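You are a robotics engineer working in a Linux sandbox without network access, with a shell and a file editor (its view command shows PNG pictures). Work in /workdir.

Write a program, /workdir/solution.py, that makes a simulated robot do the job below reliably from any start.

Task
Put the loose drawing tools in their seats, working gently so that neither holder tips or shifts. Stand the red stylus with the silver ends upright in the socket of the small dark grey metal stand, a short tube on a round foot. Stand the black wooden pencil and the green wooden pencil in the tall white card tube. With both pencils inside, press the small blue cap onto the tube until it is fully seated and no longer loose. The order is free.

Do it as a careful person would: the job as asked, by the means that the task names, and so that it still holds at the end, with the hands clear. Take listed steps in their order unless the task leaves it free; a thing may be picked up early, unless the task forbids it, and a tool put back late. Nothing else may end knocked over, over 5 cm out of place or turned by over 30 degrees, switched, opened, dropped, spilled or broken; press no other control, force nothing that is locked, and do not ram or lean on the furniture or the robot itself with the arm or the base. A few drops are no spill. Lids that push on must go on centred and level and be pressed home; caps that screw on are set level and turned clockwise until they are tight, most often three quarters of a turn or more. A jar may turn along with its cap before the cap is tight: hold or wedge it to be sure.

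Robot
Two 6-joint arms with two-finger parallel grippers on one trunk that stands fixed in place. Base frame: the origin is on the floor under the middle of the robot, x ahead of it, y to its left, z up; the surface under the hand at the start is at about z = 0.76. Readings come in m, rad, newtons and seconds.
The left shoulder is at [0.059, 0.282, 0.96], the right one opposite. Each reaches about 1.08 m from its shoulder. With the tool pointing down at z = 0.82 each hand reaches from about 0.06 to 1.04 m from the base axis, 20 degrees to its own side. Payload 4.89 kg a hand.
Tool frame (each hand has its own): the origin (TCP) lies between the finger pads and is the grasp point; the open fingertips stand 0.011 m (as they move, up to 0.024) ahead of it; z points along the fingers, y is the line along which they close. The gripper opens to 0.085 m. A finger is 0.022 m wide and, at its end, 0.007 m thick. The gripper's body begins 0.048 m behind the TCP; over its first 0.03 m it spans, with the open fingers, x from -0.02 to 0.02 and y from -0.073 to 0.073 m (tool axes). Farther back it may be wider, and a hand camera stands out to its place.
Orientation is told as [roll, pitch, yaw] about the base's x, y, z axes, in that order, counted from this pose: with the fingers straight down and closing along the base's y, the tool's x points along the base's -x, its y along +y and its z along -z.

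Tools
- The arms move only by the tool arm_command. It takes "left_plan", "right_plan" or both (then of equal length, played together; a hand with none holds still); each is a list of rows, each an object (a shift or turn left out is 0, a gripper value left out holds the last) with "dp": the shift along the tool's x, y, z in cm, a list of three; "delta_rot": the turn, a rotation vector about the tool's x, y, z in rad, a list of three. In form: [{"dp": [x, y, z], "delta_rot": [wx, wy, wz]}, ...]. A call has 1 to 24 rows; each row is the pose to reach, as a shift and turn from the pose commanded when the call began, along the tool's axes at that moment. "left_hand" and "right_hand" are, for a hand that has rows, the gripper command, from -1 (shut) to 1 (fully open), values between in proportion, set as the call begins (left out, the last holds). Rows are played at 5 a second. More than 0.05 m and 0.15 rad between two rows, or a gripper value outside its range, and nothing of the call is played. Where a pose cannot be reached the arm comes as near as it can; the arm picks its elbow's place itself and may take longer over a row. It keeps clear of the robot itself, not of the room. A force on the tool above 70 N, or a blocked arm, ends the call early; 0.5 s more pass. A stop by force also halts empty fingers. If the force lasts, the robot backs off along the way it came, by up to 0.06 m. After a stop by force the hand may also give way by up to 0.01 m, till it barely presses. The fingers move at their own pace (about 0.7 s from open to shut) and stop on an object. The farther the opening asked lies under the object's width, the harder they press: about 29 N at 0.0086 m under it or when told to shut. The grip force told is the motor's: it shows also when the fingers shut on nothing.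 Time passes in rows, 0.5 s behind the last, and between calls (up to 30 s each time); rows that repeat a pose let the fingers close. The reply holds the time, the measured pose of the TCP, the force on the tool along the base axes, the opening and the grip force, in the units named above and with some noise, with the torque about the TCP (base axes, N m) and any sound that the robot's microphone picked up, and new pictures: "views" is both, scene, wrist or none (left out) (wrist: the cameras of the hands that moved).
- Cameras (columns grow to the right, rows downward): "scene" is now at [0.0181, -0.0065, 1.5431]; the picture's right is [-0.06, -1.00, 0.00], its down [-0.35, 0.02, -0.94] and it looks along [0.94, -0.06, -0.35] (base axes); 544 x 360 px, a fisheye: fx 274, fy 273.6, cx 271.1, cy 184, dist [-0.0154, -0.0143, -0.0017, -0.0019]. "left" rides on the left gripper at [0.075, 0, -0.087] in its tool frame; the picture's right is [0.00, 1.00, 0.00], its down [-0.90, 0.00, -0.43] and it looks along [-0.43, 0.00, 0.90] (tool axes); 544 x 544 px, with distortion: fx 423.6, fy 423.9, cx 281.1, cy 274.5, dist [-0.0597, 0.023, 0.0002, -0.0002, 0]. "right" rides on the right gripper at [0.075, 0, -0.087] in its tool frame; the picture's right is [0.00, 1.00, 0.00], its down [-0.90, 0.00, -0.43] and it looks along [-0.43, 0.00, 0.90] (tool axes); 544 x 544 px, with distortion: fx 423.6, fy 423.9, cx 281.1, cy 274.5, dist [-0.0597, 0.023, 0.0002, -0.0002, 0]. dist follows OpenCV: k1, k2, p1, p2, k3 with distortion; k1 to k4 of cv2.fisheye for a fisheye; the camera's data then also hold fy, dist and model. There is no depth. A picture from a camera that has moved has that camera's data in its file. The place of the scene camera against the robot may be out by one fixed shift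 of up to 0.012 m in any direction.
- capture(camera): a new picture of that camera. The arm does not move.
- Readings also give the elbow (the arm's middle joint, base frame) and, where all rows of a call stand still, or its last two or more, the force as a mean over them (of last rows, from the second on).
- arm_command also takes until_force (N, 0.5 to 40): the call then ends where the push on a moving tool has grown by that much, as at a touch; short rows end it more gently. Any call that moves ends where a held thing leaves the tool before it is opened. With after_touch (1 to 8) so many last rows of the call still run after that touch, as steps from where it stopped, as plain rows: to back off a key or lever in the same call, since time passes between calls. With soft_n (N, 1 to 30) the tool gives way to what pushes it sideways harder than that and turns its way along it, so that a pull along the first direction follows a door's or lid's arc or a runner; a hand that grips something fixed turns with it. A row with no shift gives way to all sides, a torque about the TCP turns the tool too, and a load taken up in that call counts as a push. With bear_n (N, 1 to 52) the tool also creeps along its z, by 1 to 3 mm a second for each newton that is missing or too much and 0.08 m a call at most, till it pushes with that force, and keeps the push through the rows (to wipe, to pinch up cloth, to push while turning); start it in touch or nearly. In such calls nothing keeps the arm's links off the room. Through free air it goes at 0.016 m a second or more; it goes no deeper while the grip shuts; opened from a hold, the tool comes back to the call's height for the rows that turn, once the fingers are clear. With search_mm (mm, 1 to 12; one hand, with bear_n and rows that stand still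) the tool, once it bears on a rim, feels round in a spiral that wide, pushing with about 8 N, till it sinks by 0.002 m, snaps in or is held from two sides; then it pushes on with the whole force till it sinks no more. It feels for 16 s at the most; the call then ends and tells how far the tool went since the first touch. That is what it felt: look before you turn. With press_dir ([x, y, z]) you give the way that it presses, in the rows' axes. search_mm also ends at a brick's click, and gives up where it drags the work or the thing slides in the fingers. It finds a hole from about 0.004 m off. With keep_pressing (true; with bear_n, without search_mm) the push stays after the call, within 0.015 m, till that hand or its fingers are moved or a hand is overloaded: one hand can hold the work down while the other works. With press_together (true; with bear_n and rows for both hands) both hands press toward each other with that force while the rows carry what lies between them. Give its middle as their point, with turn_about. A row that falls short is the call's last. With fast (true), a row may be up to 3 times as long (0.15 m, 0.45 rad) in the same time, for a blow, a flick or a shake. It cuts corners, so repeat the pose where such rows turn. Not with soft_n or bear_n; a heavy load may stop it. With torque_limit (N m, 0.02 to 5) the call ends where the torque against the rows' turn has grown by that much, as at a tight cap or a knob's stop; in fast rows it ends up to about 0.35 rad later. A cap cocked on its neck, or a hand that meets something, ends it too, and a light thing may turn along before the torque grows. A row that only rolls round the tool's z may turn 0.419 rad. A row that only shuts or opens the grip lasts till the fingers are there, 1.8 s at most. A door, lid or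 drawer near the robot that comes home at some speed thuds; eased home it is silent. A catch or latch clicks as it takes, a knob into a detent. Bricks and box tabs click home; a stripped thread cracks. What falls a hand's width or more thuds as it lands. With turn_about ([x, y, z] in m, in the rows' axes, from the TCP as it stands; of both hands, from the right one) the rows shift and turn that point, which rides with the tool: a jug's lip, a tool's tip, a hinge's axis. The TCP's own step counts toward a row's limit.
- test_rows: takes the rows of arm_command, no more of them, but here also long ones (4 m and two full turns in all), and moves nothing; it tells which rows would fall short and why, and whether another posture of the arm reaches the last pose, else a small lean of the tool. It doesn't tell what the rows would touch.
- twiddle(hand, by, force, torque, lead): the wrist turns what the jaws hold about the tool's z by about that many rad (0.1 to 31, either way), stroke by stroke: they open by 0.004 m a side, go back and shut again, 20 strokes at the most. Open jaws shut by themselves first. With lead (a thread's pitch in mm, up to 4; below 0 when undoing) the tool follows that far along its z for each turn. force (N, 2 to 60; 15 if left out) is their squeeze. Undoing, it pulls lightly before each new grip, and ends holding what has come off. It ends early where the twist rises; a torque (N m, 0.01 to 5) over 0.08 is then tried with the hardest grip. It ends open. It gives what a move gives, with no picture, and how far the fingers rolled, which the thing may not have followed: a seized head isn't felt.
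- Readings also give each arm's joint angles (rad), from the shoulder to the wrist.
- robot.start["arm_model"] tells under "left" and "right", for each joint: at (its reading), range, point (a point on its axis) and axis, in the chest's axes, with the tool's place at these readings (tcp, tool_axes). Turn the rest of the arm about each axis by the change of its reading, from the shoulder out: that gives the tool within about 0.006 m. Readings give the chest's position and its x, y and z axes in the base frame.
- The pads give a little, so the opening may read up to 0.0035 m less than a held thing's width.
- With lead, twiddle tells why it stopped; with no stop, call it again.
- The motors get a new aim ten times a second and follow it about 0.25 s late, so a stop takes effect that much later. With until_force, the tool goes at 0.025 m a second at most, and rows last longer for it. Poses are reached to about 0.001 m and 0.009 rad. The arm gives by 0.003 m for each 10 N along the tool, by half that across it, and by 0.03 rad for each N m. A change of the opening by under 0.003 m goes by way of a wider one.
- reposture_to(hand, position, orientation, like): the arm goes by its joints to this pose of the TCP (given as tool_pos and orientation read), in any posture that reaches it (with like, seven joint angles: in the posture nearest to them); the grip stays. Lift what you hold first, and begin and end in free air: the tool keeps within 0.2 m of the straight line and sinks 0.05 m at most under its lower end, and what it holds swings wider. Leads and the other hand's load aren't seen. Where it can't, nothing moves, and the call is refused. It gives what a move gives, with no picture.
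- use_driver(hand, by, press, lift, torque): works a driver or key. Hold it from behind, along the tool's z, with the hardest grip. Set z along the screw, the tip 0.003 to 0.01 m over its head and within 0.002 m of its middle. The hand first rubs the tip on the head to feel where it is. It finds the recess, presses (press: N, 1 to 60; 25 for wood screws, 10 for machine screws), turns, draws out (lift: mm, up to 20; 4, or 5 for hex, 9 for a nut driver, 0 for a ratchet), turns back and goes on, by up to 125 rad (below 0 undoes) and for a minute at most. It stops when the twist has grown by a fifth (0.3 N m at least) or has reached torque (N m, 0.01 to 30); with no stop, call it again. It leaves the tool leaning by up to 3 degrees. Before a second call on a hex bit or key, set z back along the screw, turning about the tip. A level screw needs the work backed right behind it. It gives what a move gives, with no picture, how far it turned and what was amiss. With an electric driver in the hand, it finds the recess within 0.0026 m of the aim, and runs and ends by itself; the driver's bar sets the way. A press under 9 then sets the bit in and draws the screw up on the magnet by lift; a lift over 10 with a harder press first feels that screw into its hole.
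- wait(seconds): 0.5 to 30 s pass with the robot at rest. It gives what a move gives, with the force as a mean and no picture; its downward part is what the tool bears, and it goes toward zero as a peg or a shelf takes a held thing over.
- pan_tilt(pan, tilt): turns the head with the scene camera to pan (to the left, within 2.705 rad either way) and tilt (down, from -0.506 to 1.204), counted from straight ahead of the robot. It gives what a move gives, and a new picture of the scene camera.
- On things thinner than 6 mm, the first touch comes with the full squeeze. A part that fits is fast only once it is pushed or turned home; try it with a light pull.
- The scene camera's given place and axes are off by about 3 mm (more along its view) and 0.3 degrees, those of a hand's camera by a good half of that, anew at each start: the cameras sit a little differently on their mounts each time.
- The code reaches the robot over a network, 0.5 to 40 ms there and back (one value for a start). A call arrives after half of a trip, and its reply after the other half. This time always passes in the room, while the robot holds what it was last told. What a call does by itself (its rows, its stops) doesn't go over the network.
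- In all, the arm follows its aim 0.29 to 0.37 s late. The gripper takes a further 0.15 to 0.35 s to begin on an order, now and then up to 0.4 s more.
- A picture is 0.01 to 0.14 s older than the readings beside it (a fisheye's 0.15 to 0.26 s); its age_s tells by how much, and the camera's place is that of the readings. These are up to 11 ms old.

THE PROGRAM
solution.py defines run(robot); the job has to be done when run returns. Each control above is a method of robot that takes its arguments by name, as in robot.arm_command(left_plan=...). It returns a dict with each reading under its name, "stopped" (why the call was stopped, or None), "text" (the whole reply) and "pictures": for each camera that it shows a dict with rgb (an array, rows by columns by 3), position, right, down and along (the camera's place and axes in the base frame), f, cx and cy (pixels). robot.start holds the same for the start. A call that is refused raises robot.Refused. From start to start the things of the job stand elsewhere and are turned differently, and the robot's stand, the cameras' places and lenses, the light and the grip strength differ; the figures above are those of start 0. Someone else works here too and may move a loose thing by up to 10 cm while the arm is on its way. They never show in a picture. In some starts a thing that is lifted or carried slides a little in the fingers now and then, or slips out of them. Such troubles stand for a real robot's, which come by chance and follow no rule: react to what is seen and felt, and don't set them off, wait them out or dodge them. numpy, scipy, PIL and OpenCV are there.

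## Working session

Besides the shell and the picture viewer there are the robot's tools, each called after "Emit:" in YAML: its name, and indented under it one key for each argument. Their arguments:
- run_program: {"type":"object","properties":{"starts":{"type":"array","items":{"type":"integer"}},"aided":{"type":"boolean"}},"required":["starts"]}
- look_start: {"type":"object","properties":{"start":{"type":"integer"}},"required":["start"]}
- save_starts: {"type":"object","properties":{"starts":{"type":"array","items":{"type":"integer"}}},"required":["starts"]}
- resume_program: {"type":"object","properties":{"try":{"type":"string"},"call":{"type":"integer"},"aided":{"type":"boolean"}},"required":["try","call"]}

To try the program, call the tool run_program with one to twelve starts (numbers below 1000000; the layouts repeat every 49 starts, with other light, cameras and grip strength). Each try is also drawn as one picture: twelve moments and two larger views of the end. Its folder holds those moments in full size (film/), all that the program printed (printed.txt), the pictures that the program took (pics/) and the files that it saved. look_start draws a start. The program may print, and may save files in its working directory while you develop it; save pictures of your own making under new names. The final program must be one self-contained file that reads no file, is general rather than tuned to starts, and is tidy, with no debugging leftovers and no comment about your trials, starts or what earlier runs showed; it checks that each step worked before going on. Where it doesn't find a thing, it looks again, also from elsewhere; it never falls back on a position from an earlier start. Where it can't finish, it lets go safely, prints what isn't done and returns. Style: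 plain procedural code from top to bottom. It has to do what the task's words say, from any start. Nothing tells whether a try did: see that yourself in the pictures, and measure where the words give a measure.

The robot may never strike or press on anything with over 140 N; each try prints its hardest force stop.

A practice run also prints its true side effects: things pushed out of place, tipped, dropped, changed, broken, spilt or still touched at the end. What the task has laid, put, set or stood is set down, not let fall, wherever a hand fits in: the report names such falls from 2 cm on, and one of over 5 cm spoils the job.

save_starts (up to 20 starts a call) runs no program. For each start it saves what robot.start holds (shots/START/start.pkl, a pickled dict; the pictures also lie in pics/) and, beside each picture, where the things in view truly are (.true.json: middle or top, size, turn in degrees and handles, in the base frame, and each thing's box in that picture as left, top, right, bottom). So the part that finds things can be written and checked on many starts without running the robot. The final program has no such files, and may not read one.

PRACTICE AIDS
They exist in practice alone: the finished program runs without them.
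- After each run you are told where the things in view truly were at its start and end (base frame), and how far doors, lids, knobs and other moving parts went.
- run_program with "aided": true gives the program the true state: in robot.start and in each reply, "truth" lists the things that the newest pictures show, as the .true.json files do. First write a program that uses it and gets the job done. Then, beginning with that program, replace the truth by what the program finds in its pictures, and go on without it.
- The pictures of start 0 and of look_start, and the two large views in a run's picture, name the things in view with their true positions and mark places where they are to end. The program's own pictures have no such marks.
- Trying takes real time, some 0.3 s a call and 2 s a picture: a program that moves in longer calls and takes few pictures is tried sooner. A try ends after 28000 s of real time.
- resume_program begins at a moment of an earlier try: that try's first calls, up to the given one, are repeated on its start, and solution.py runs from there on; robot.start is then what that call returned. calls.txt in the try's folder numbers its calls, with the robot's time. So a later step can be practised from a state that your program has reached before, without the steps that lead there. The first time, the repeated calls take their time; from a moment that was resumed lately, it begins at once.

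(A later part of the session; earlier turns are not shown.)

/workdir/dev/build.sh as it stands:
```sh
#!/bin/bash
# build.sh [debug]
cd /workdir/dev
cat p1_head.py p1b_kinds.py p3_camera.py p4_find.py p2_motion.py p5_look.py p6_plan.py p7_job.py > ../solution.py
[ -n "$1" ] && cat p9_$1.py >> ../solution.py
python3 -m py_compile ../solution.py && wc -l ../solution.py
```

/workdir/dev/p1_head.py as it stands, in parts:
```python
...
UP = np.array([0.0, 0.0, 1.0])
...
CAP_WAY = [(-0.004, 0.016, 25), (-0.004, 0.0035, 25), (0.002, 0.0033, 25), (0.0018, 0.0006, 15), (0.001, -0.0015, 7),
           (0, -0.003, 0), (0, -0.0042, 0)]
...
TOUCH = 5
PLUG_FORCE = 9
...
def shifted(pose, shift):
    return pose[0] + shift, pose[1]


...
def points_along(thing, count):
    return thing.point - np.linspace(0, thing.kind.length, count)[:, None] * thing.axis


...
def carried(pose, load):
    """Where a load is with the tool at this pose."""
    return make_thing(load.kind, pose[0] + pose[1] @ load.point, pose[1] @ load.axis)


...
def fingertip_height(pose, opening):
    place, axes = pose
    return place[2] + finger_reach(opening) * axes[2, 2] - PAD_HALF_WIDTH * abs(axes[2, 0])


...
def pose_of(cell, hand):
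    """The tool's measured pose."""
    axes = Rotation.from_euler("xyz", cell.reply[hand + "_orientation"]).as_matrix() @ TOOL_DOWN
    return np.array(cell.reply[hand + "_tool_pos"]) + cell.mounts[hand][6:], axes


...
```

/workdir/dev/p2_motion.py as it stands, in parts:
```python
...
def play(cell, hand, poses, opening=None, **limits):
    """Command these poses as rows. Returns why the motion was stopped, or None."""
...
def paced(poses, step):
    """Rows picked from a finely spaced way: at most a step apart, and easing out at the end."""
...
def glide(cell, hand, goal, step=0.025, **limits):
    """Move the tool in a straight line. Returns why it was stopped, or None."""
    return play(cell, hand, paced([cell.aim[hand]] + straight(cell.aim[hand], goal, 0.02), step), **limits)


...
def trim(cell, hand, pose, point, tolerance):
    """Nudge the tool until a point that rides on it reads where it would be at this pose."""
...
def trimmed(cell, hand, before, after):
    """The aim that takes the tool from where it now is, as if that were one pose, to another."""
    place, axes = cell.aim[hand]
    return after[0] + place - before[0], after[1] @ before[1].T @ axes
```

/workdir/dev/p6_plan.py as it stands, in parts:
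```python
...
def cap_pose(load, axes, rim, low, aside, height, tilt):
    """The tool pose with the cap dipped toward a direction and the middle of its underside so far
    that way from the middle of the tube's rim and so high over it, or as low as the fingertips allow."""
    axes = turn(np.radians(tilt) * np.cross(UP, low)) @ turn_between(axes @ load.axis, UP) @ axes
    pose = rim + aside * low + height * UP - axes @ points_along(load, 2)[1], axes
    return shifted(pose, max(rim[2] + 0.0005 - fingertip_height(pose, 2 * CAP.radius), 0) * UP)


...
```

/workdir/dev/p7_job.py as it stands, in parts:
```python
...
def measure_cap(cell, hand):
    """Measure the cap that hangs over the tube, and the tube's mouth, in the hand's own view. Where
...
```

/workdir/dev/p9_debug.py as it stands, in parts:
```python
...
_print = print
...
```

```bash
cd /workdir/dev && cat p3_camera.py p4_find.py
```

```text
# ---------------------------------------------------------------- pictures

def make_view(picture, hand, opening, mount, wood):
    """A hand camera's picture, straightened, as log colours less that of the wood, with the
    fingers blanked out. The camera's pose is corrected by the error of its mount."""
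    lens = np.array([[picture["f"], 0, picture["cx"]], [0, picture["fy"], picture["cy"]], [0, 0, 1]])
    rgb = np.asarray(picture["rgb"], np.float32)
    warp = cv2.initUndistortRectifyMap(lens, np.array(picture["dist"], float), None, lens, rgb.shape[1::-1],
                                       cv2.CV_32FC1)
    rgb = cv2.remap(rgb, *warp, cv2.INTER_CUBIC, borderMode=cv2.BORDER_REPLICATE)
    axes = Rotation.from_matrix(np.array([picture["right"], picture["down"], picture["along"]]).T).as_matrix()
    place = np.array(picture["position"], float)
    view = SimpleNamespace(hand=hand, given=(place, axes), focus=np.diag(lens)[:2], centre=lens[:2, 2],
                           colours=(np.log(np.maximum(rgb, 0) + 8) - wood).astype(np.float32))
    remount(view, mount)
    reach = finger_reach(opening)
    for side in (1, -1):
        finger = [(x, side * (opening / 2 + y), z) for x in (-0.013, 0.013) for y, z in
                  ((0, reach + 0.002), (0.011, reach + 0.002), (0.024, reach - 0.036), (0.05, -0.06), (0, -0.06))]
        blank(view, place + (np.array(finger) - CAMERA_PLACE) @ CAMERA_AXES @ axes.T)
    return view


def remount(view, mount):
    """Correct a camera's pose: by a shift and a turn in its own axes and a shift of its whole arm."""
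    place, axes = view.given
    view.place, view.axes = place + axes @ mount[:3] + mount[6:], axes @ turn(mount[3:6])


def pixels(view, points):
    """The column and row at which points show."""
    local = (points - view.place) @ view.axes
    return local[..., :2] / np.maximum(local[..., 2:], 1e-3) * view.focus + view.centre


def blank(view, corners):
    """Take what a convex body hides out of a view."""
    outline = cv2.convexHull(np.clip(pixels(view, corners), -5000, 5000).astype(np.int32))
    view.colours[cv2.fillConvexPoly(np.zeros(view.colours.shape[:2], np.uint8), outline, 1) > 0] = np.nan


def sample(view, points):
    """The colours at a grid of points; nan where the view doesn't show them."""
    spots = pixels(view, points).astype(np.float32)
    return np.concatenate([cv2.remap(view.colours, spots[first:first + REMAP_ROWS], None, cv2.INTER_LINEAR,
                                     borderMode=cv2.BORDER_CONSTANT, borderValue=(np.nan,) * 4)
                           for first in range(0, len(spots), REMAP_ROWS)])


def level_grid(area, height, step):
    """Points of a level grid between an area's two corners, indexed by x and y."""
    x, y = np.meshgrid(*(np.arange(low, high, step) for low, high in zip(*area)), indexing="ij")
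    return np.stack([x, y, np.full_like(x, height)], -1)


def blurred(image, sigma):
    """A Gaussian blur that passes over nan."""
    known = np.isfinite(image)
    total = cv2.GaussianBlur(np.where(known, image, 0).astype(np.float32), (0, 0), sigma)
    return total / np.maximum(cv2.GaussianBlur(known.astype(np.float32), (0, 0), sigma), 1e-6)


def wood_colour(view):
    colours = sample(view, level_grid(OPEN_DESK, TABLE, 0.005)).reshape(-1, 3)
    return np.nanmedian(colours, 0)


def calibrate(views):
    """The correction (see remount) for each hand's camera with which the wood grain of all these
    views falls together on the table."""
    mounts, slot = np.zeros((2, 9)), {"left": slice(0, 9), "right": slice(9, 18)}
    prior = 100 / np.tile(np.repeat([0.002, 0.004, 0.002], 3), 2) ** 2
    for step, sigma in [(0.003, 1.5)] * 4 + [(0.002, 1.0)] * 2 + [(0.0015, 0.8)] * 2:
        grid = level_grid(OPEN_DESK, TABLE, step)
        grains = [grain_of(view, grid, step, sigma) for view in views]
        normal, wanted = np.diag(prior), -prior * mounts.ravel()
        for one, two in combinations(grains, 2):
            both = one.wood & two.wood
            misfit, slopes = one.grain[both] - two.grain[both], np.zeros((both.sum(), 18))
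            slopes[:, slot[one.hand]] += one.slopes[both]
            slopes[:, slot[two.hand]] -= two.slopes[both]
            weighted = slopes.T / (1 + (misfit / 0.7) ** 2)
            normal, wanted = normal + weighted @ slopes, wanted + weighted @ misfit
        mounts += np.linalg.solve(normal, wanted).reshape(2, 9)
        for view in views:
            remount(view, mounts.ravel()[slot[view.hand]])
    return dict(zip(SIDE, mounts))


def grain_of(view, grid, step, sigma):
    """Where a view shows wood on a grid, the grain there, and how a correction would move it."""
    colours = sample(view, grid)
    grain = blurred(colours[..., 1], sigma) - blurred(colours[..., 1], 4 * sigma)
    wood = np.isfinite(colours[..., 1]) & (blurred(colours[..., 0] - colours[..., 2], 1.0) > -0.6)
    wood = cv2.erode(wood.astype(np.uint8), np.ones((round(0.012 / step),) * 2)) > 0
    grain /= grain[wood].std()
    (gx, gy), ray = np.gradient(grain, step), np.float32(grid - view.place)
    pull = np.stack([gx, gy, -(gx * ray[..., 0] + gy * ray[..., 1]) / ray[..., 2]], -1)
    axes = np.float32(view.axes)
    return SimpleNamespace(hand=view.hand, wood=wood, grain=grain,
                           slopes=np.concatenate([pull @ axes, np.cross(ray, pull) @ axes, pull], -1))


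def mosaic(views):
    """One view of the whole desk as from far above: the median of these views."""
    step, distance = 0.001, 20.0
    grid = level_grid(DESK, TABLE + 0.004, step)
    layers = np.sort([sample(view, grid) - wood_colour(view) for view in views], axis=0)
    count = np.isfinite(layers).sum(0, keepdims=True)
    colours = sum(np.take_along_axis(layers, index, 0)[0] for index in ((count - 1) // 2, count // 2)) / 2
    middle = np.array(grid.shape[:2]) // 2
    return SimpleNamespace(place=grid[tuple(middle)] + distance * UP, axes=np.array([[0, 1, 0], [1, 0, 0], [0, 0, -1]]),
                           focus=np.full(2, distance / step), centre=middle[::-1], colours=colours)


# ---------------------------------------------------------------- finding things

def paint(colours, name):
    weights, floor = PAINTS[name]
    return np.maximum(colours @ np.float32(weights), floor)


def match(view, probes, points, axes, gap):
    """How well a view shows a thing in each of these poses, up to 1. A probe compares the colours a
    gap inside and outside an edge, on the thing's left and right, and the weaker side counts."""
    rays = view.place - points
    across = np.cross(axes, rays + 1e-6)
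    across /= np.linalg.norm(across, axis=1, keepdims=True)
    frames = np.stack([across, np.cross(across, axes), -axes], 1)
    gap = max(gap, 0.7 * np.linalg.norm(rays, axis=1).mean() / view.focus[0])
    score = 0
    for name, weight, edge, outward in probes:
        local = np.array([edge - gap * outward, edge + gap * outward])[:, None] * [[[1, 1, 1]], [[-1, 1, 1]]]
        colours = sample(view, points[:, None] + local.reshape(-1, 3) @ frames).reshape(len(points), 2, 2, -1, 3)
        if name == "any":
            contrast = 2 * np.linalg.norm(colours[:, 0] - colours[:, 1], axis=-1)
        elif name == "sharp":
            contrast = np.linalg.norm(np.diff(np.exp(colours), axis=1)[:, 0] * np.float32([2, 1.1, 0.45]), axis=-1)
        else:
            contrast = paint(colours[:, 0], name) - paint(colours[:, 1], name)
        score = score + weight * np.nan_to_num(np.tanh(1.5 * contrast).min(1)).mean(1)
    return score


def support(views, probes, points, axes, gap):
    """How well several views bear out each of these poses; only the three best views count."""
    return np.sort([match(view, probes, points, axes, gap) for view in views], axis=0)[-3:].mean(0)


def best_of(views, probes, kind, points, axes, gap):
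    scores = support(views, probes, points, axes, gap)
    best = scores.argmax()
    return make_thing(kind, points[best], axes[best], scores[best])


def search(views, probes, thing, moves, counts, gap, pivot=0.0):
    """The best pose on a grid round a thing's pose. A move is a step of its point and of its
    axis, which turns about a pivot that far behind the point; counts are the steps each way."""
    steps = np.stack(np.meshgrid(*(np.arange(-count, count + 1) for count in counts)), -1).reshape(-1, len(moves))
    changes = steps[np.argsort(np.abs(steps).sum(1))] @ np.reshape(moves, (-1, 6))
    axes = thing.axis + changes[:, 3:]
    axes /= np.linalg.norm(axes, axis=1, keepdims=True)
    return best_of(views, probes, thing.kind, thing.point + changes[:, :3] + pivot * (axes - thing.axis), axes, gap)


def polish(views, probes, thing, shifts, leans, step, pivot=0.0):
    """Refine a pose by ever smaller steps: shifts along some directions, leans toward others."""
    lever = max(thing.kind.length / 2, thing.kind.radius)
    moves = np.array([(*shift, 0, 0, 0) for shift in shifts] + [(0, 0, 0, *lean / lever) for lean in leans])
    while step > 0.00008:
        thing = search(views, probes, thing, step * moves, [1] * len(moves), 1.3 * step, pivot)
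        step *= 0.72
    return thing


def find_rod(view, kind, area):
    """The likeliest place of a rod that lies on the table within an area."""
    step, angles = 0.002, np.radians(np.arange(0, 180, 3))
    grid = level_grid(area, TABLE + kind.radius, step)
    key = np.nan_to_num(paint(sample(view, grid), kind.marks[0][0]))
    ridges = np.minimum(cv2.morphologyEx(key, cv2.MORPH_TOPHAT, np.ones((7, 7))), 1)
    start, end = kind.body
    x, y = step * np.mgrid[-40:41, -40:41]
    lines = [cv2.filter2D(ridges, -1, np.float32((np.abs(y * np.cos(a) - x * np.sin(a)) < step)
                                                 & (np.hypot(x, y) < (end - start) / 2))) for a in angles]
    angle, row, column = np.unravel_index(np.argpartition(lines, -3000, axis=None)[-3000:], np.shape(lines))
    axes = np.array([heading(a + half) for half in (0, np.pi) for a in angles[angle]])
    middles = np.tile(grid[row, column], (2, 1))
    rod = best_of([view], kind.marks, kind, middles + (start + end) / 2 * axes, axes, 0.003)
    aside = np.cross(UP, rod.axis)
    rod = polish([view], kind.marks, rod, [rod.axis, aside], [aside], step, kind.length / 2)
    return best_of([view], kind.marks, kind, rod.point[None], rod.axis[None], 0.0025)


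def find_round(views, kind, area):
    """The likeliest place of a round thing that stands on the table within an area: the best few by
    their marks are placed by their edges, and both count for the score."""
    step, found = 0.006, []
    points = level_grid(area, TABLE + kind.length, step).reshape(-1, 3)
    scores = support(views, kind.marks, points, np.tile(UP, (len(points), 1)), step)
    for _ in range(4):
        thing = make_thing(kind, points[scores.argmax()], UP)
        scores[np.linalg.norm(points - thing.point, axis=1) < 0.03] = -np.inf
        thing = search(views, kind.marks + kind.edges, thing, np.eye(6)[:2] * 0.001, [14, 14], 0.001)
        thing = polish(views, kind.edges, thing, np.eye(3)[:2], [], 0.0007)
        thing.score = (thing.score + support(views, kind.marks, thing.point[None], UP[None], 0.003)[0]) / 2
        found.append(thing)
    return max(found, key=lambda thing: thing.score)


def find(views, kind, area, least=0.45):
    """Where a thing is on the table within an area, or None if the views don't show it there."""
    thing = find_rod(views[0], kind, area) if kind.shape == "rod" else find_round(views, kind, area)
    return thing if thing.score > least else None


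def find_again(view, expected):
    """A thing in a close view, or None unless it still lies where it was seen before. A rod with a
    hidden end is taken to lie as before, unless another pose fits clearly better."""
    kind = expected.kind
    thing = find([view], kind, around(middle_of(expected), 0.05), least=0.28)
    if thing is None or np.abs(points_along(thing, 2) - points_along(expected, 2)).max() < 0.008:
        return thing
    if kind.shape == "rod":
        aside = np.cross(UP, expected.axis)
        same = polish([view], kind.marks, expected, [aside], [aside], 0.002, kind.length / 2)
        if support([view], kind.marks, same.point[None], same.axis[None], 0.0025)[0] > thing.score - 0.1:
            return same
    return None


def around(point, reach):
    return point[:2] - reach, point[:2] + reach


def fit_mouth(view, holder):
    """A holder's place as told by its mouth alone."""
    probes = holder.kind.edges[:2]
    holder = search([view], probes, holder, np.eye(6)[:2] * 0.001, [15, 15], 0.001)
    return polish([view], probes, holder, np.eye(3)[:2], [], 0.0007)


def find_erasers(view, tube):
    """Where the pink ends of pencils show inside the tube, as offsets from its axis."""
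    step, height = 0.0005, tube.point[2] - TUBE.depth + BLACK_PENCIL.length
    grid = level_grid(around(tube.point, 0.02), height, step)
    offsets = (grid - tube.point) * [1, 1, 0]
    pink = (paint(sample(view, grid), "pink") > 0.5) & (np.linalg.norm(offsets, axis=-1) < 0.0165)
    share, found = cv2.GaussianBlur(np.float32(pink), (0, 0), 0.0015 / step), []
    while share.max() > 0.6:
        found.append(offsets[np.unravel_index(share.argmax(), share.shape)])
        share[np.linalg.norm(offsets - found[-1], axis=-1) < 0.005] = 0
    return found


def fit_held_rod(own, other, pose, load):
    """A held rod's pose from its own hand's view, which shows how it lies across the pads, and from a
    view from the side, which shows how it has turned between them. Both show how far it has slid."""
    rod, kind, across, still = carried(pose, load), load.kind, pose[1][:, 1], np.zeros(3)
    for _ in range(2):
        within, pivot = np.cross(across, rod.axis), (in_tool(pose, rod).point - 0.02 * UP) @ (rod.axis @ pose[1])
        rod = search([own], kind.flanks, rod, [(0.0003 * across, still), (still, 0.004 * across)], [5, 35], 0.0005, pivot)
        rod = search([other], kind.flanks, rod, [(0.001 * within, still), (still, 0.008 * within)], [6, 90], 0.001, pivot)
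        rod = search([own, other], kind.flanks + kind.ends + kind.marks, rod, [(0.0007 * rod.axis, still)], [110], 0.0015)
    return polish([own, other], kind.flanks + kind.ends, rod, [across, within, rod.axis], [across, within], 0.0006, pivot)


def fit_held_cap(view, pose, load):
    """The held cap's pose from its own hand's view."""
    cap, across, still = carried(pose, load), pose[1][:, 1], np.zeros(3)
    within = np.cross(across, cap.axis)
    moves = [(0.0008 * within, still), (0.0008 * cap.axis, still), (0.0008 * across, still), (still, 0.05 * within)]
    cap = search([view], CAP.edges, cap, moves, [8, 10, 3, 9], 0.0007)
    return polish([view], CAP.edges, cap, np.eye(3), [within, across], 0.0005)
```

```bash
cd /workdir/dev && cat p9_debug.py; cat exp.sh; cat e_ins.sh; cat S.sh; cat L.sh; cat ed.py; ls /workdir/runs | tail -30
```

```text
# ================================================================ development only
import time as _time, pickle as _pickle, traceback as _tb
np.set_printoptions(precision=4, suppress=True, linewidth=200)
_S = SimpleNamespace(cell=None, n=0, truth=[], k=0)
_print = print
def _file(*a, name="log.txt"):
    with open(name, "a") as f: _print(*a, file=f)
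def print(*a): _print(*[str(x)[:150] for x in a]); _file(*a)
def _log(*a): _file("[%d t=%.0f]" % (_S.n, _S.cell.reply.get("time", 0) if _S.cell else 0), *a)
def _th(t): return "None" if t is None else "pt %s ax %s sc %.2f" % (t.point, np.round(t.axis, 3), t.score)
def _kind(k): return next(n for n, v in KINDS.items() if v is k)
class _Proxy:
    def __init__(s, r): s.r, s.start, s.Refused = r, r.start, r.Refused
    def __getattr__(s, name):
        f = getattr(s.r, name)
        def call(**kw):
            _S.n += 1
            out = f(**kw)
            if out.get("truth"): _S.truth = out["truth"]
            if name == "arm_command" and (out["stopped"] or out.get("heard")):
                h = "left" if "left_plan" in kw else "right"
                _log("   stop:", out["stopped"], "| heard:", out.get("heard"), h, out[h + "_tool_pos"], "F", out[h + "_force"], "w", out[h + "_grip_width"])
            return out
        return call
def _truth(*names):
    tr = _S.truth.get("things", []) if isinstance(_S.truth, dict) else _S.truth
    for t in tr:
        if t["name"] in names and "centre" in t:
            _file("        truth", t["name"], t["centre"], "yaw", t["yaw"], "tilt", t.get("tilt"), t.get("foot_top_z"))
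_TN = {"tube": "card tube", "stand": "stylus stand", "black pencil": "drawing pencil", "green pencil": "drawing pencil", "cap": "blue cap", "stylus": "stylus"}
def _wrap(name, before=None, after=None):
    f = globals()[name]
    def g(*a, **k):
        if a and isinstance(a[0], SimpleNamespace) and hasattr(a[0], "robot"): _S.cell = a[0]
        if before: before(*a, **k)
        t0 = _time.process_time()
        r = f(*a, **k)
        if after: after(r, _time.process_time() - t0, *a, **k)
        return r
    globals()[name] = g
def _show(c): return np.clip(np.nan_to_num(np.exp(c + np.log([178, 100, 38])) - 8), 0, 255).astype(np.uint8)[..., ::-1].copy()
def _crop(view, thing, probes, half, size=400):
    mid = thing.point - thing.axis * min(thing.kind.length / 2, 0.01 if thing.kind.shape == "round" else 1)
    c = pixels(view, mid); r = max(half * view.focus[0] / np.linalg.norm(view.place - mid), 20); zoom = size / (2 * r)
    M = np.array([[zoom, 0, size / 2 - zoom * c[0]], [0, zoom, size / 2 - zoom * c[1]]])
    im = cv2.warpAffine(_show(view.colours), M, (size, size), flags=cv2.INTER_CUBIC)
    a = unit(np.cross(thing.axis, view.place - thing.point + 1e-6)); F = np.array([a, np.cross(a, thing.axis), -thing.axis])
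    for n, w, e, o in probes:
        for m in (1, -1):
            for p in pixels(view, thing.point + (e * [m, 1, 1]) @ F):
                p = M @ [*p, 1]
                if np.abs(p).max() < 5000: cv2.circle(im, tuple(np.round(p * 4).astype(int).tolist()), 4, (0, 255, 0), -1, cv2.LINE_AA, 2)
    return im
def _save(tag, ims):
    _S.k += 1
    for im in ims: cv2.putText(im, "%d %s" % (_S.n, tag), (4, 16), 0, 0.55, (255, 255, 255), 2)
    cv2.imwrite("dbg_%02d_%s.png" % (_S.k, tag), np.hstack(ims))
def _after_find(r, dt, views, kind, area, least=0.45):
    _log("  find", _kind(kind), _th(r), "mid", None if r is None else middle_of(r), "%.1fs" % dt)
    if len(views) == 1 and views[0].focus[0] < 1000: _truth(_TN[_kind(kind)])
_wrap("find", after=_after_find)
def _after_rod(r, dt, own, other, pose, load):
    l = in_tool(pose, r)
    _log("  held rod", _th(r), "mid", middle_of(r), "| load", l.point, np.round(l.axis, 3), "was", load.point, np.round(load.axis, 3), "%.1fs" % dt)
    _truth(_TN[_kind(load.kind)])
    _save("rod", [_crop(v, r, r.kind.flanks + r.kind.ends, 0.62 * r.kind.length) for v in (own, other)])
_wrap("fit_held_rod", after=_after_rod)
def _after_cap(r, dt, own, pose, load):
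    l = in_tool(pose, r)
    _log("  held cap", _th(r), "| load", l.point, np.round(l.axis, 3), "was", load.point, np.round(load.axis, 3), "%.1fs" % dt); _truth("blue cap", "card tube")
    _save("cap", [_crop(own, r, CAP.edges, 0.05)])
_wrap("fit_held_cap", after=_after_cap)
_wrap("fit_mouth", after=lambda r, dt, view, holder: _log("  mouth", view.hand, _th(r)))
_wrap("touch_table", before=lambda cell, hand: setattr(_S, "z", cell.mounts[hand][8]),
      after=lambda r, dt, cell, hand: _log("  touch", hand, "z shift %.4f -> %.4f" % (_S.z, cell.mounts[hand][8]), "eye %.4f" % cell.mounts[hand][2]))
_wrap("press_cap", after=lambda r, dt, cell, offset, most: _log("  pressed", offset, most, cell.snapped))
class _P(_pickle.Pickler):
    def persistent_id(s, o):
        if isinstance(o, _Proxy): return "robot"
        return next((n for n, v in KINDS.items() if v is o), None) if isinstance(o, SimpleNamespace) else None
def _dump(name, obj):
    import gzip
    with gzip.open(name, "wb", compresslevel=1) as f: _P(f).dump(obj)
def _undump(name, robot=None):
    import gzip
    u = _pickle.Unpickler(gzip.open(name)); u.persistent_load = lambda n: robot if n == "robot" else KINDS[n]
    return u.load()
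def _state(tag, cell, *a):
    c = SimpleNamespace(**vars(cell)); c.reply = {k: v for k, v in cell.reply.items() if k != "pictures"}
    _dump("state_%d_%s.gz" % (_S.n, tag), (c, a))
def _resume(robot, name):
    cell, a = _undump(name, robot); cell.reply = robot.start; _S.cell = cell; cell.surveys = getattr(cell, "surveys", 1); cell.tried = getattr(cell, "tried", [])
    return cell, a
def _case(tag, own, other, *a):
    vs = [SimpleNamespace(**{**vars(v), "colours": v.colours.astype(np.float16)}) for v in (own, other)]
    _dump("case_%d_%s.gz" % (_S.n, tag), (vs, a, _S.truth))
_wrap("insert_cap", before=lambda cell, *a: _state("insert", cell, *a))
_wrap("put_in_place", before=lambda cell, name, *a: _state(name.split()[0], cell))
_wrap("fit_held_rod", before=lambda *a: _case("rod", *a))
_wrap("fit_held_cap", before=lambda v, *a: _case("cap", v, v, *a))
def _after_play(r, dt, cell, hand, poses, opening=None, **k):
    p, a = pose_of(cell, hand); q, b = cell.aim[hand]
    _file(_S.n, hand, len(poses), "pos", p, "err", np.round(1000 * (p - q), 1), "rot %.3f" % Rotation.from_matrix(b.T @ a).magnitude(),
          "F", cell.reply[hand + "_force"], "w", opening_of(cell, hand), "STOP" if r else "", _tb.extract_stack()[-3].name, name="moves.txt")
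_wrap("play", after=_after_play)
def _after_er(r, dt, view, tube):
    _log("  erasers", np.round(r, 4).tolist(), "tube", _th(tube)); _save("erasers", [_crop(view, tube, TUBE.edges[:2], 0.035)])
_wrap("find_erasers", after=_after_er)
_wrap("pick", before=lambda cell, name, grip: _log("PICK", name, grip.hand, grip.pose[0], "z", np.round(grip.pose[1][:, 2], 2), "cost %.2f" % grip.cost),
      after=lambda r, dt, cell, name, grip: _log("  picked w=%.4f" % opening_of(cell, grip.hand), _th(grip.load)))
_wrap("lay_down", before=lambda cell, name, hand, pose: _log("LAY", name, hand, pose[0]))
_wrap("let_go", before=lambda cell, hand, *a: _log("  let go at", pose_of(cell, hand)[0], "F", cell.reply[hand + "_force"], "w", opening_of(cell, hand)))
_wrap("bring_over", after=lambda r, dt, cell, name, hand: _log("  over", r[0][0], "z", np.round(r[0][1][:, 2], 2), "w", opening_of(cell, hand)))
_wrap("seek", before=lambda cell, name: None if name in cell.things else _log("SEEK", name, cell.last_seen.get(name)))
_wrap("survey", before=lambda cell: _log("SURVEY"), after=lambda r, dt, cell: _log("  surveyed %.0fs cpu, edge %.3f" % (dt, cell.desk_edge), cell.mounts))
def _after_map(r, dt, cell, desk):
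    im = _show(desk.colours); im[cell.room == 0] = im[cell.room == 0] // 2 + np.uint8([0, 0, 120]); cv2.imwrite("dbg_map%d.png" % _S.n, im[::-1, ::-1])
_wrap("map_desk", after=_after_map)
for _n in ("pencil_is_in", "cap_is_on", "stylus_stands"):
    _wrap(_n, after=lambda r, dt, cell, name, _n=_n: (_log("CHECK", _n, name, r, _th(cell.things.get("tube" if name == "cap" else name))), name == "cap" and _truth("blue cap", "card tube")))
_wrap("park", before=lambda cell, hand: _log("  park", hand))
_run = run
def run(robot):
    try:
        _run(_Proxy(robot))
    except Exception:
        _print(_tb.format_exc()[-300:]); _file(_tb.format_exc())
    _log("end")
#!/bin/bash
# exp.sh < body   : library + debug + an experiment's run
cd /workdir/dev; ./build.sh debug >/dev/null
cat >> ../solution.py <<'X'
def _see(cell, hand, *names):
    cell.robot.capture(camera=hand); tr = _S.truth.get("things", []) if isinstance(_S.truth, dict) else _S.truth
    _print("   ", [(x["name"][:4], x["centre"], x.get("tilt"), x.get("foot_top_z")) for x in tr if x["name"] in (names or ("blue cap", "card tube")) and "centre" in x])
def _begin(robot, name):
    cell, a = _resume(_Proxy(robot), "/workdir/runs/" + name)
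    cell.aim = {hand: pose_of(cell, hand) for hand in SIDE}
    return cell, a
X
cat >> ../solution.py
python3 -c "import sys; sys.path.insert(0,'/workdir'); import solution"
#!/bin/bash
# e_ins.sh state along across z
./exp.sh <<X
def run(robot):
    cell, (hand, rim, axes, low) = _begin(robot, "$1")
    ok = insert_cap(cell, hand, rim + 0.001 * ($2 * low + $3 * np.cross(UP, low) + $4 * UP), axes, low)
    _print("inserted", ok); _see(cell, hand)
    if ok and cap_is_on(cell, "cap"):
        for offset, most in PRESSES:
            if not cell.snapped:
                press_cap(cell, offset, most); cap_is_on(cell, "cap"); _print("press", offset, most, cell.snapped); _see(cell, hand)
X
#!/bin/bash
# S.sh runprefix : end state summary from debug logs
for d in /workdir/runs/$1_*; do
 echo "$(basename $d): cap $(grep -A2 'CHECK cap_is_on' $d/log.txt | grep 'truth blue' | tail -1 | sed 's/.*cap //; s/yaw.*tilt/tilt/') first $(grep -A2 'CHECK cap_is_on' $d/log.txt | grep 'truth blue' | head -1 | sed 's/.*cap \[[^,]*,[^,]*,//; s/\] yaw.*tilt/ t/; s/\[.*//') presses $(grep -c pressed $d/log.txt) snapF $(grep 'heard: snap' $d/log.txt | sed 's/.*F \[[^,]*,[^,]*, //; s/\].*//' | tr '\n' ' ') picks $(grep -c PICK $d/log.txt) surveys $(grep -c SURVEY $d/log.txt) capsc $(grep 'held cap' $d/log.txt | sed 's/.* sc //; s/ .*//' | tr '\n' ' ') mouth $(grep -A3 'held cap' $d/log.txt | grep mouth | sed 's/.* sc //' | tr '\n' ' ')"
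done
#!/bin/bash
# L.sh run [from-pattern] [lines]
f=/workdir/runs/$1/log.txt; [ -f $f ] || f=/workdir/runs/$1/printed.txt
sed -e 's/stopped in row \([0-9]*\) ([a-z]* hand): the force on the tool changed by as much as was asked; the commanded pose now lies on the row.s line, as far along as the tool got/touch row \1/' -e 's/ \+/ /g' -e 's/ax \[0. 0. 1.\] //' $f | grep -v " park \|truth stylus \[1\.1" | awk -v p="${2:-.}" -v n=${3:-60} '$0~p{f=1} f&&c++<n'
def sub(p,old,new,count=1):
    p='/workdir/dev/'+p; s=open(p).read()
    assert old in s,(p,old)
    open(p,'w').write(s.replace(old,new,count))
def between(p,a,b,new):
    p='/workdir/dev/'+p; s=open(p).read(); i=s.index(a); j=s.index(b,i) if b else len(s)
    open(p,'w').write(s[:i]+new+s[j:])
030_start10
030_start11
030_start12
030_start13
030_start14
030_start15
030_start16
030_start17
030_start18
030_start9
031_start12
031_start15
031_start17
031_start18
031_start4
031_start5
032_start12
032_start18
033_start17
033_start19
033_start20
033_start21
033_start22
033_start23
033_start24
033_start25
033_start26
033_start27
033_start28
033_start29
```

```bash
cd /workdir/dev && ./S.sh 033; ./S.sh 032; ./S.sh 030; ls /workdir/runs/033_start27 /workdir/runs/033_start23
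```

```text
033_start17: cap [0.818, -0.332, 0.957] tilt 0 [0.952, 0.962] first  0.965 t 0  presses 1 snapF 10.4  picks 11 surveys 1 capsc 0.57  mouth 0.37 
033_start19: cap [0.879, -0.186, 0.957] tilt 0 [0.952, 0.962] first  0.958 t 0  presses 1 snapF 10.0  picks 6 surveys 1 capsc 0.44  mouth 0.35 
033_start20: cap [0.745, -0.402, 0.957] tilt 0 [0.952, 0.962] first  0.958 t 0  presses 1 snapF 10.2  picks 5 surveys 1 capsc 0.53  mouth 0.44 
033_start21: cap [0.797, -0.42, 0.957] tilt 0 [0.952, 0.962] first  0.964 t 3  presses 1 snapF 9.5  picks 7 surveys 1 capsc 0.50  mouth 0.40 
033_start22: cap [0.597, -0.42, 0.957] tilt 0 [0.952, 0.962] first  0.958 t 0  presses 1 snapF 10.0  picks 5 surveys 1 capsc 0.47  mouth 0.36 
033_start23: cap [0.769, -0.323, 0.957] tilt 0 [0.952, 0.962] first  0.965 t 0  presses 2 snapF 10.9  picks 5 surveys 1 capsc 0.65  mouth 0.40 
033_start24: cap [0.798, -0.145, 0.957] tilt 0 [0.952, 0.962] first  0.964 t 4  presses 1 snapF 3.8  picks 8 surveys 1 capsc 0.54  mouth 0.28 
033_start25: cap [0.639, -0.291, 0.957] tilt 0 [0.952, 0.962] first  0.965 t 0  presses 1 snapF 8.6  picks 5 surveys 1 capsc 0.51  mouth 0.20 
033_start26: cap [0.734, -0.197, 0.957] tilt 0 [0.952, 0.962] first  0.958 t 0  presses 1 snapF 10.9  picks 5 surveys 1 capsc 0.68  mouth 0.35 
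033_start27: cap [0.763, -0.169, 0.957] tilt 0 [0.952, 0.962] first  0.965 t 0  presses 1 snapF 11.0  picks 5 surveys 1 capsc 0.65  mouth 0.38 
033_start28: cap [0.847, -0.294, 0.957] tilt 0 [0.952, 0.962] first  0.965 t 4  presses 1 snapF 10.0  picks 7 surveys 1 capsc 0.36  mouth 0.46 
033_start29: cap [0.734, -0.379, 0.957] tilt 0 [0.952, 0.962] first  0.964 t 3  presses 1 snapF 10.0  picks 4 surveys 1 capsc 0.33  mouth 0.34 
032_start12: cap [0.869, -0.224, 0.957] tilt 0 [0.952, 0.962] first  0.965 t 3  presses 1 snapF 10.2  picks 4 surveys 1 capsc 0.47  mouth 0.47 
032_start18: cap [0.833, -0.135, 0.957] tilt 0 [0.952, 0.962] first  0.963 t 3  presses 1 snapF 12.3  picks 5 surveys 1 capsc 0.44  mouth 0.38 
030_start10: cap [0.679, -0.433, 0.957] tilt 0 [0.952, 0.962] first  0.963 t 5  presses 1 snapF 11.0  picks 4 surveys 1 capsc 0.37  mouth 
030_start11: cap [0.719, -0.247, 0.957] tilt 0 [0.952, 0.962] first  0.958 t 0  presses 1 snapF 9.3  picks 5 surveys 1 capsc 0.39  mouth 
030_start12: cap  first  presses 0 snapF  picks 12 surveys 1 capsc  mouth 
030_start13: cap [0.708, -0.245, 0.957] tilt 0 [0.952, 0.962] first  0.96 t 2  presses 1 snapF 9.9  picks 5 surveys 1 capsc 0.37  mouth 
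030_start14: cap [0.879, -0.235, 0.957] tilt 0 [0.952, 0.962] first  0.958 t 0  presses 1 snapF 10.3  picks 6 surveys 1 capsc 0.25  mouth 
030_start15: cap [0.915, -0.133, 0.957] tilt 0 [0.952, 0.962] first  0.958 t 0  presses 1 snapF 10.3  picks 4 surveys 3 capsc 0.21 0.29  mouth 
030_start16: cap [0.637, -0.44, 0.957] tilt 0 [0.952, 0.962] first  0.961 t 2  presses 1 snapF 11.1  picks 5 surveys 1 capsc 0.36  mouth 
030_start17: cap  first  presses 0 snapF  picks 14 surveys 1 capsc  mouth 
030_start18: cap  first  presses 0 snapF  picks 13 surveys 1 capsc  mouth 
030_start9: cap [0.889, -0.266, 0.957] tilt 0 [0.952, 0.962] first  0.961 t 1  presses 1 snapF 10.1  picks 7 surveys 1 capsc 0.29  mouth 
/workdir/runs/033_start23:
calls.txt
case_171_rod.gz
case_43_rod.gz
case_68_rod.gz
case_89_cap.gz
dbg_01_rod.png
dbg_02_erasers.png
dbg_03_rod.png
dbg_04_erasers.png
dbg_05_cap.png
dbg_06_rod.png
dbg_map30.png
film
film.png
log.txt
moves.txt
pics
printed.txt
solution.py
state_137_stylus.gz
state_30_black.gz
state_54_green.gz
state_78_cap.gz
state_89_insert.gz

/workdir/runs/033_start27:
calls.txt
case_149_rod.gz
case_156_rod.gz
case_43_rod.gz
case_67_rod.gz
case_87_cap.gz
dbg_01_rod.png
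dbg_02_erasers.png
dbg_03_rod.png
dbg_04_erasers.png
dbg_05_cap.png
dbg_06_rod.png
dbg_07_rod.png
dbg_map30.png
film
film.png
log.txt
moves.txt
pics
printed.txt
solution.py
state_118_stylus.gz
state_30_black.gz
state_54_green.gz
state_77_cap.gz
state_87_insert.gz
```

```bash
cd /workdir/dev && for s in 27 23; do ./L.sh 033_start$s "PICK cap" 40; done
```

```text
[77 t=221] PICK cap right [ 0.6697 -0.2509 0.7861] z [ 0. 0. -1.] cost 0.07
[79 t=229] find cap pt [ 0.6695 -0.2494 0.77 ] sc 0.78 mid [ 0.6695 -0.2494 0.765 ] 0.2s
 truth blue cap [0.67, -0.25, 0.765] yaw -90.0 tilt 0 [0.76, 0.77]
[81 t=232] stop: touch row 19 | heard: None right [0.668, -0.2503, 0.7817] F [0.4, 0.6, 1.6] w 0.0466
[81 t=236] touch right z shift -0.0022 -> -0.0004 eye -0.0016
[85 t=244] picked w=0.0344 pt [ 0. -0. 0.0168] ax [ 0. 0. -1.] sc 1.00
[86 t=248] over [ 0.7855 -0.1631 1.0368] z [ 0. 0. -1.] w 0.0344
[87 t=248] held cap pt [ 0.7861 -0.1634 1.0212] ax [-0.017 -0.03 0.999] sc 0.65 | load [-0.0014 -0.0008 0.0178] [ 0.026 -0.023 -0.999] was [ 0. -0. 0.0168] [ 0. 0. -1.] 1.3s
 truth card tube [0.763, -0.169, 0.86] yaw -180.0 tilt 0 [0.76, 0.96]
 truth blue cap [0.785, -0.164, 1.017] yaw -75.0 tilt 0 [1.012, 1.022]
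[87 t=248] mouth right pt [ 0.7635 -0.1684 0.96 ] sc 0.38
[92 t=262] let go at [ 0.7624 -0.1672 0.9865] F [0.2, -0.2, 5.9] w 0.0344
[97 t=272] CHECK cap_is_on cap True pt [ 0.7633 -0.1687 0.96 ] sc 1.00
 truth card tube [0.763, -0.169, 0.86] yaw -180.0 tilt 0 [0.76, 0.96]
 truth blue cap [0.763, -0.17, 0.965] yaw -75.0 tilt 0 [0.96, 0.97]
[103 t=280] stop: touch row 18 | heard: None right [0.7626, -0.1672, 0.9901] F [0.1, -0.1, -0.1] w 0.0001
[114 t=296] stop: None | heard: snap right [0.7624, -0.1678, 0.9841] F [0.4, 0.5, 11.0] w 0.0001
[116 t=301] pressed (0, 0) 17 True
[118 t=305] CHECK cap_is_on cap True pt [ 0.7625 -0.1681 0.96 ] sc 1.00
 truth card tube [0.763, -0.169, 0.86] yaw -179.0 tilt 0 [0.76, 0.96]
 truth blue cap [0.763, -0.169, 0.957] yaw -75.0 tilt 0 [0.952, 0.962]
[118 t=305] PICK stylus right [ 0.8514 -0.1412 0.7872] z [-0.28 0.19 -0.94] cost 1.33
[121 t=315] find stylus pt [ 0.9048 -0.177 0.7645] ax [ 0.831 -0.556 0. ] sc 0.74 mid [ 0.8546 -0.1433 0.7645] 0.2s
 truth stylus [0.854, -0.146, 0.765] yaw 146.0 tilt 3 [0.76, 0.77]
[124 t=319] stop: touch row 17 | heard: None right [0.85, -0.1415, 0.7859] F [-0.2, 0.2, 0.8] w 0.0286
[124 t=323] touch right z shift -0.0004 -> -0.0002 eye -0.0013
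[127 t=329] picked w=0.0093 pt [-0.0689 -0. -0.0018] ax [-0.94 -0. -0.342] sc 1.00
[127 t=329] LAY stylus right [0.686 0.0546 0.7872]
[130 t=341] let go at [0.684 0.0552 0.7874] F [0.2, -0.3, 0.0] w 0.0093
[133 t=347] SEEK stylus [0.686 0.0497 0.7654]
[135 t=350] find stylus pt [ 0.6831 -0.0113 0.7645] ax [ 0.007 -1. 0. ] sc 0.88 mid [0.6827 0.0492 0.7645] 0.8s
 truth stylus [0.681, 0.048, 0.765] yaw 90.0 tilt 3 [0.76, 0.77]
[135 t=350] PICK stylus left [0.6826 0.0639 0.7856] z [ 0. -0.71 -0.71] cost 1.80
[138 t=358] find stylus pt [ 0.6829 -0.0104 0.7645] ax [ 0.003 -1. 0. ] sc 0.81 mid [0.6827 0.0501 0.7645] 0.4s
 truth stylus [0.681, 0.048, 0.765] yaw 90.0 tilt 3 [0.76, 0.77]
[140 t=361] stop: touch row 14 | heard: None left [0.6831, 0.0646, 0.7845] F [-0.3, 0.0, 1.3] w 0.0285
[140 t=364] touch left z shift -0.0002 -> -0.0002 eye 0.0022
[143 t=370] picked w=0.0093 pt [0.0388 0. 0.0673] ax [0.708 0. 0.706] sc 1.00
[145 t=379] over [0.9487 0.0068 0.903 ] z [ 0.35 -0.61 -0.71] w 0.0093
[149 t=386] find stand pt [ 0.9594 -0.0104 0.81 ] sc 0.82 mid [ 0.9594 -0.0104 0.785 ] 0.2s
[78 t=219] PICK cap right [ 0.6208 -0.2517 0.7861] z [ 0. 0. -1.] cost 0.04
[80 t=227] find cap pt [ 0.6205 -0.2512 0.77 ] sc 0.80 mid [ 0.6205 -0.2512 0.765 ] 0.1s
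 truth blue cap [0.62, -0.25, 0.765] yaw -90.0 tilt 0 [0.76, 0.77]
[83 t=231] stop: touch row 19 | heard: None right [0.6182, -0.2505, 0.7814] F [-0.4, -0.2, 0.9] w 0.0459
[83 t=235] touch right z shift -0.0003 -> 0.0001 eye -0.0002
[87 t=242] picked w=0.0344 pt [-0.0003 -0. 0.0161] ax [ 0.007 0. -1. ] sc 1.00
[88 t=247] over [ 0.7927 -0.3246 1.0361] z [-0.01 0. -1. ] w 0.0344
[89 t=247] held cap pt [ 0.7941 -0.3248 1.0186] ax [-0.037 0. 0.999] sc 0.65 | load [-0.0015 -0.0009 0.0169] [ 0.048 0.007 -0.999] was [-0.0003 -0. 0.0161] [ 0.007 0. -1. ] 1.7s
 truth card tube [0.768, -0.323, 0.86] yaw 135.0 tilt 0 [0.76, 0.96]
 truth blue cap [0.792, -0.324, 1.015] yaw -90.0 tilt 0 [1.01, 1.02]
[89 t=247] mouth right pt [ 0.769 -0.3241 0.96 ] sc 0.40
[94 t=260] let go at [ 0.7694 -0.3233 0.986 ] F [0.2, -0.2, 4.4] w 0.0344
[99 t=268] CHECK cap_is_on cap True pt [ 0.7707 -0.3241 0.96 ] sc 1.00
 truth card tube [0.768, -0.323, 0.86] yaw 135.0 tilt 0 [0.76, 0.96]
 truth blue cap [0.768, -0.323, 0.965] yaw -90.0 tilt 0 [0.96, 0.97]
[104 t=277] stop: touch row 15 | heard: None right [0.7688, -0.322, 0.9896] F [-0.8, -0.7, 0.5] w 0.0
[117 t=296] pressed (0, 0) 17 False
[119 t=298] CHECK cap_is_on cap True pt [ 0.7684 -0.3244 0.96 ] sc 1.00
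 truth card tube [0.768, -0.323, 0.86] yaw 135.0 tilt 0 [0.76, 0.96]
 truth blue cap [0.768, -0.323, 0.961] yaw -88.0 tilt 14 [0.95, 0.972]
[124 t=305] stop: touch row 20 | heard: None right [0.7681, -0.3212, 0.9886] F [0.7, 0.3, 1.2] w 0.0002
[133 t=318] stop: None | heard: snap right [0.7684, -0.3223, 0.984] F [0.1, 0.6, 10.9] w 0.0002
[135 t=323] pressed (0, 0) 20 True
[137 t=326] CHECK cap_is_on cap True pt [ 0.7693 -0.3232 0.96 ] sc 1.00
 truth card tube [0.769, -0.323, 0.86] yaw 133.0 tilt 0 [0.76, 0.96]
 truth blue cap [0.769, -0.323, 0.957] yaw -88.0 tilt 0 [0.952, 0.962]
[137 t=326] PICK stylus left [0.7267 0.0018 0.7849] z [ 0. 0. -1.] cost 0.08
[140 t=336] find stylus pt [0.6823 0.05 0.7645] ax [-0.68 0.733 0. ] sc 0.89 mid [0.7234 0.0056 0.7645] 0.4s
 truth stylus [0.724, 0.008, 0.765] yaw -47.0 tilt 3 [0.76, 0.77]
[143 t=340] stop: touch row 15 | heard: None left [0.725, 0.0049, 0.7836] F [-0.4, -0.9, 1.4] w 0.0276
[143 t=344] touch left z shift -0.0002 -> -0.0001 eye 0.0018
[146 t=349] picked w=0.0090 pt [0.063 0. 0.0198] ax [ 1. -0. 0.002] sc 1.00
[146 t=349] LAY stylus left [ 0.686 -0.0024 0.7849]
[149 t=359] let go at [ 0.685 -0.0027 0.7857] F [-0.4, 0.3, 0.7] w 0.009
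[152 t=364] SEEK stylus [0.686 0.0001 0.7652]
[154 t=367] find stylus pt [0.6848 0.0598 0.7645] ax [-0.001 1. 0. ] sc 0.92 mid [ 0.6849 -0.0007 0.7645] 0.8s
 truth stylus [0.687, 0.001, 0.765] yaw -90.0 tilt 3 [0.76, 0.77]
[154 t=367] PICK stylus right [ 0.6849 -0.0154 0.7856] z [-0. 0.71 -0.71] cost 1.87
[157 t=377] find stylus pt [0.6855 0.0597 0.7645] ax [0.003 1. 0. ] sc 0.89 mid [ 0.6853 -0.0008 0.7645] 0.4s
 truth stylus [0.687, 0.001, 0.765] yaw -90.0 tilt 3 [0.76, 0.77]
```

```bash
cd /workdir/dev && grep -n "^8[6-9] \|^9[0-5] " /workdir/runs/033_start27/moves.txt | cut -c1-170; grep -n "^8[8-9] \|^9[0-6] " /workdir/runs/033_start23/moves.txt | cut -c1-170; python3 -c "import mujoco" 2>&1 | tail -1; sed -n '84,90p' /workdir/runs/033_start27/calls.txt | cut -c1-200
```

```text
56:86 right 16 pos [ 0.7846 -0.163   1.039 ] err [-0.9  0.1  2.2] rot 0.003 F [-0.6, 0.3, 0.4] w 0.0344  travel
57:88 right 10 pos [ 0.7542 -0.169   1.0022] err [-0.6  0.4  1.4] rot 0.006 F [-0.1, -0.4, 0.1] w 0.0344  glide
58:89 right 1 pos [ 0.7544 -0.169   1.0011] err [-1.   0.8  1.4] rot 0.006 F [-0.3, 0.3, 0.5] w 0.0344  trim
59:90 right 7 pos [ 0.754  -0.1695  0.9886] err [-1.4  0.3  1.4] rot 0.006 F [-0.6, -0.7, -0.4] w 0.0344  glide
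60:91 right 1 pos [ 0.7551 -0.1691  0.9888] err [-1.   0.7  1.8] rot 0.006 F [0.1, -0.7, -0.5] w 0.0344  trim
61:92 right 21 pos [ 0.7624 -0.1672  0.9865] err [-1.1  0.6  4.2] rot 0.005 F [0.2, -0.2, 5.9] w 0.0344  insert_cap
62:93 right 5 pos [ 0.7625 -0.1672  0.9869] err [-1.   0.6  4.6] rot 0.004 F [0.9, -0.2, -0.4] w 0.0462  set_fingers
63:94 right 1 pos [ 0.7625 -0.1672  0.9869] err [-1.   0.6  4.6] rot 0.004 F [0.1, -0.1, -0.4] w 0.0462  set_fingers
64:95 right 6 pos [ 0.7631 -0.1669  1.0137] err [-0.4  0.9  1.4] rot 0.004 F [0.2, -0.2, 0.4] w 0.0462  glide
58:88 right 16 pos [ 0.7928 -0.324   1.0356] err [ 0.2  0.6 -0.5] rot 0.008 F [-0.8, 0.1, -0.3] w 0.0344  travel
59:90 right 10 pos [ 0.7611 -0.3232  0.9994] err [ 0.2  0.2 -0.8] rot 0.005 F [-1.0, 0.4, -0.4] w 0.0344  glide
60:91 right 1 pos [ 0.7602 -0.3233  0.999 ] err [-0.6  0.3 -1.8] rot 0.007 F [0.1, -0.7, 0.0] w 0.0344  trim
61:92 right 1 pos [ 0.7614 -0.3232  1.0005] err [-0.   0.5 -1.3] rot 0.007 F [0.0, -1.0, 1.0] w 0.0344  trim
62:93 right 7 pos [ 0.7615 -0.3242  0.9878] err [ 0.1 -0.5 -1.5] rot 0.007 F [-0.1, -0.4, -0.3] w 0.0344  glide
63:94 right 21 pos [ 0.7694 -0.3233  0.986 ] err [0.6 0.4 0.5] rot 0.003 F [0.2, -0.2, 4.4] w 0.0344  insert_cap
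64:95 right 5 pos [ 0.7683 -0.3237  0.985 ] err [-0.5 -0.  -0.5] rot 0.003 F [0.5, 0.7, 0.4] w 0.0459  set_fingers
65:96 right 1 pos [ 0.7683 -0.3237  0.9849] err [-0.5 -0.  -0.6] rot 0.003 F [0.4, -1.0, 0.4] w 0.0459  set_fingers
84 241.0 s arm_command
85 243.7 s arm_command
86 248.4 s arm_command
87 248.4 s capture
88 252.7 s arm_command
89 253.6 s arm_command
90 255.8 s arm_command
```

```bash
cd /workdir/dev && cat > e_way.sh <<'EOF'
#!/bin/bash
# e_way.sh state "ways" "offsets"
./exp.sh <<X
WAYS = {"old": CAP_WAY,
        "A": [(-0.004, 0.016, 25), (-0.004, 0.0035, 25), (-0.002, 0.0003, 25), (0.0008, -0.0012, 18), (0.0018, -0.0028, 8), (0.0015, -0.004, 0), (0, -0.004, 0)],
        "B": [(-0.005, 0.016, 30), (-0.005, 0.0045, 30), (-0.003, 0.0015, 30), (-0.001, -0.001, 22), (0.001, -0.0025, 14), (0.002, -0.0035, 6), (0.0015, -0.0045, 0), (0, -0.0045, 0)],
        "C": [(-0.004, 0.016, 25), (-0.004, 0.0035, 25), (-0.002, -0.001, 25), (0.0008, -0.0025, 18), (0.0018, -0.004, 8), (0.0015, -0.005, 0), (0, -0.005, 0)]}
def trial(cell, hand, rim, axes, low, WAY):
    load = cell.load[hand]
    high, dipped, *steps = (cap_pose(load, axes, rim, low, *step) for step in WAY)
    glide(cell, hand, high, 0.008)
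    trim(cell, hand, high, load.point, 0.0008)
    if glide(cell, hand, trimmed(cell, hand, high, dipped), 0.002, until_force=TOUCH):
        return "rim"
    trim(cell, hand, dipped, load.point, 0.0008)
    way = [cell.aim[hand]] + [trimmed(cell, hand, dipped, step) for step in steps]
    s = play(cell, hand, paced(way, 0.0014), until_force=PLUG_FORCE)
    play(cell, hand, [cell.aim[hand]] * 3)
    f = cell.reply[hand + "_force"]
    p = pose_of(cell, hand)
    b = points_along(carried(p, load), 2)[1]
    return "%s tips %.1f bottom %s F %s" % ("STOP" if s else "    ", 1000 * (fingertip_height(p, 0.0345) - 0.96), np.round(1000 * (b - cell.things["tube"].point), 1), f)
def run(robot):
    cell, (hand, rim, axes, low) = _begin(robot, "$1")
    home = cell.aim[hand]
    for off in $3:
        measure_cap(cell, hand); rim = cell.things["tube"].point
        _print("off", off, "load", np.round(1000 * cell.load[hand].point, 1), "rim", np.round(rim[:2], 4))
        for w in $2:
            r = trial(cell, hand, rim + 0.001 * (off[0] * low + off[1] * np.cross(UP, low) + off[2] * UP), axes, low, WAYS[w])
            _print("  ", w, r)
            glide(cell, hand, shifted(cell.aim[hand], 0.018 * UP), 0.003)
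        glide(cell, hand, home, 0.012)
    _see(cell, hand)
X
EOF
chmod +x e_way.sh; ./e_way.sh 033_start27/state_87_insert.gz '["old","A","B","C"]' '[(0,0,0),(0,1.5,0),(0,-1.5,0),(0,1,1),(0,-1,1),(-1.5,0,1)]'
```

```text
(no output)
```

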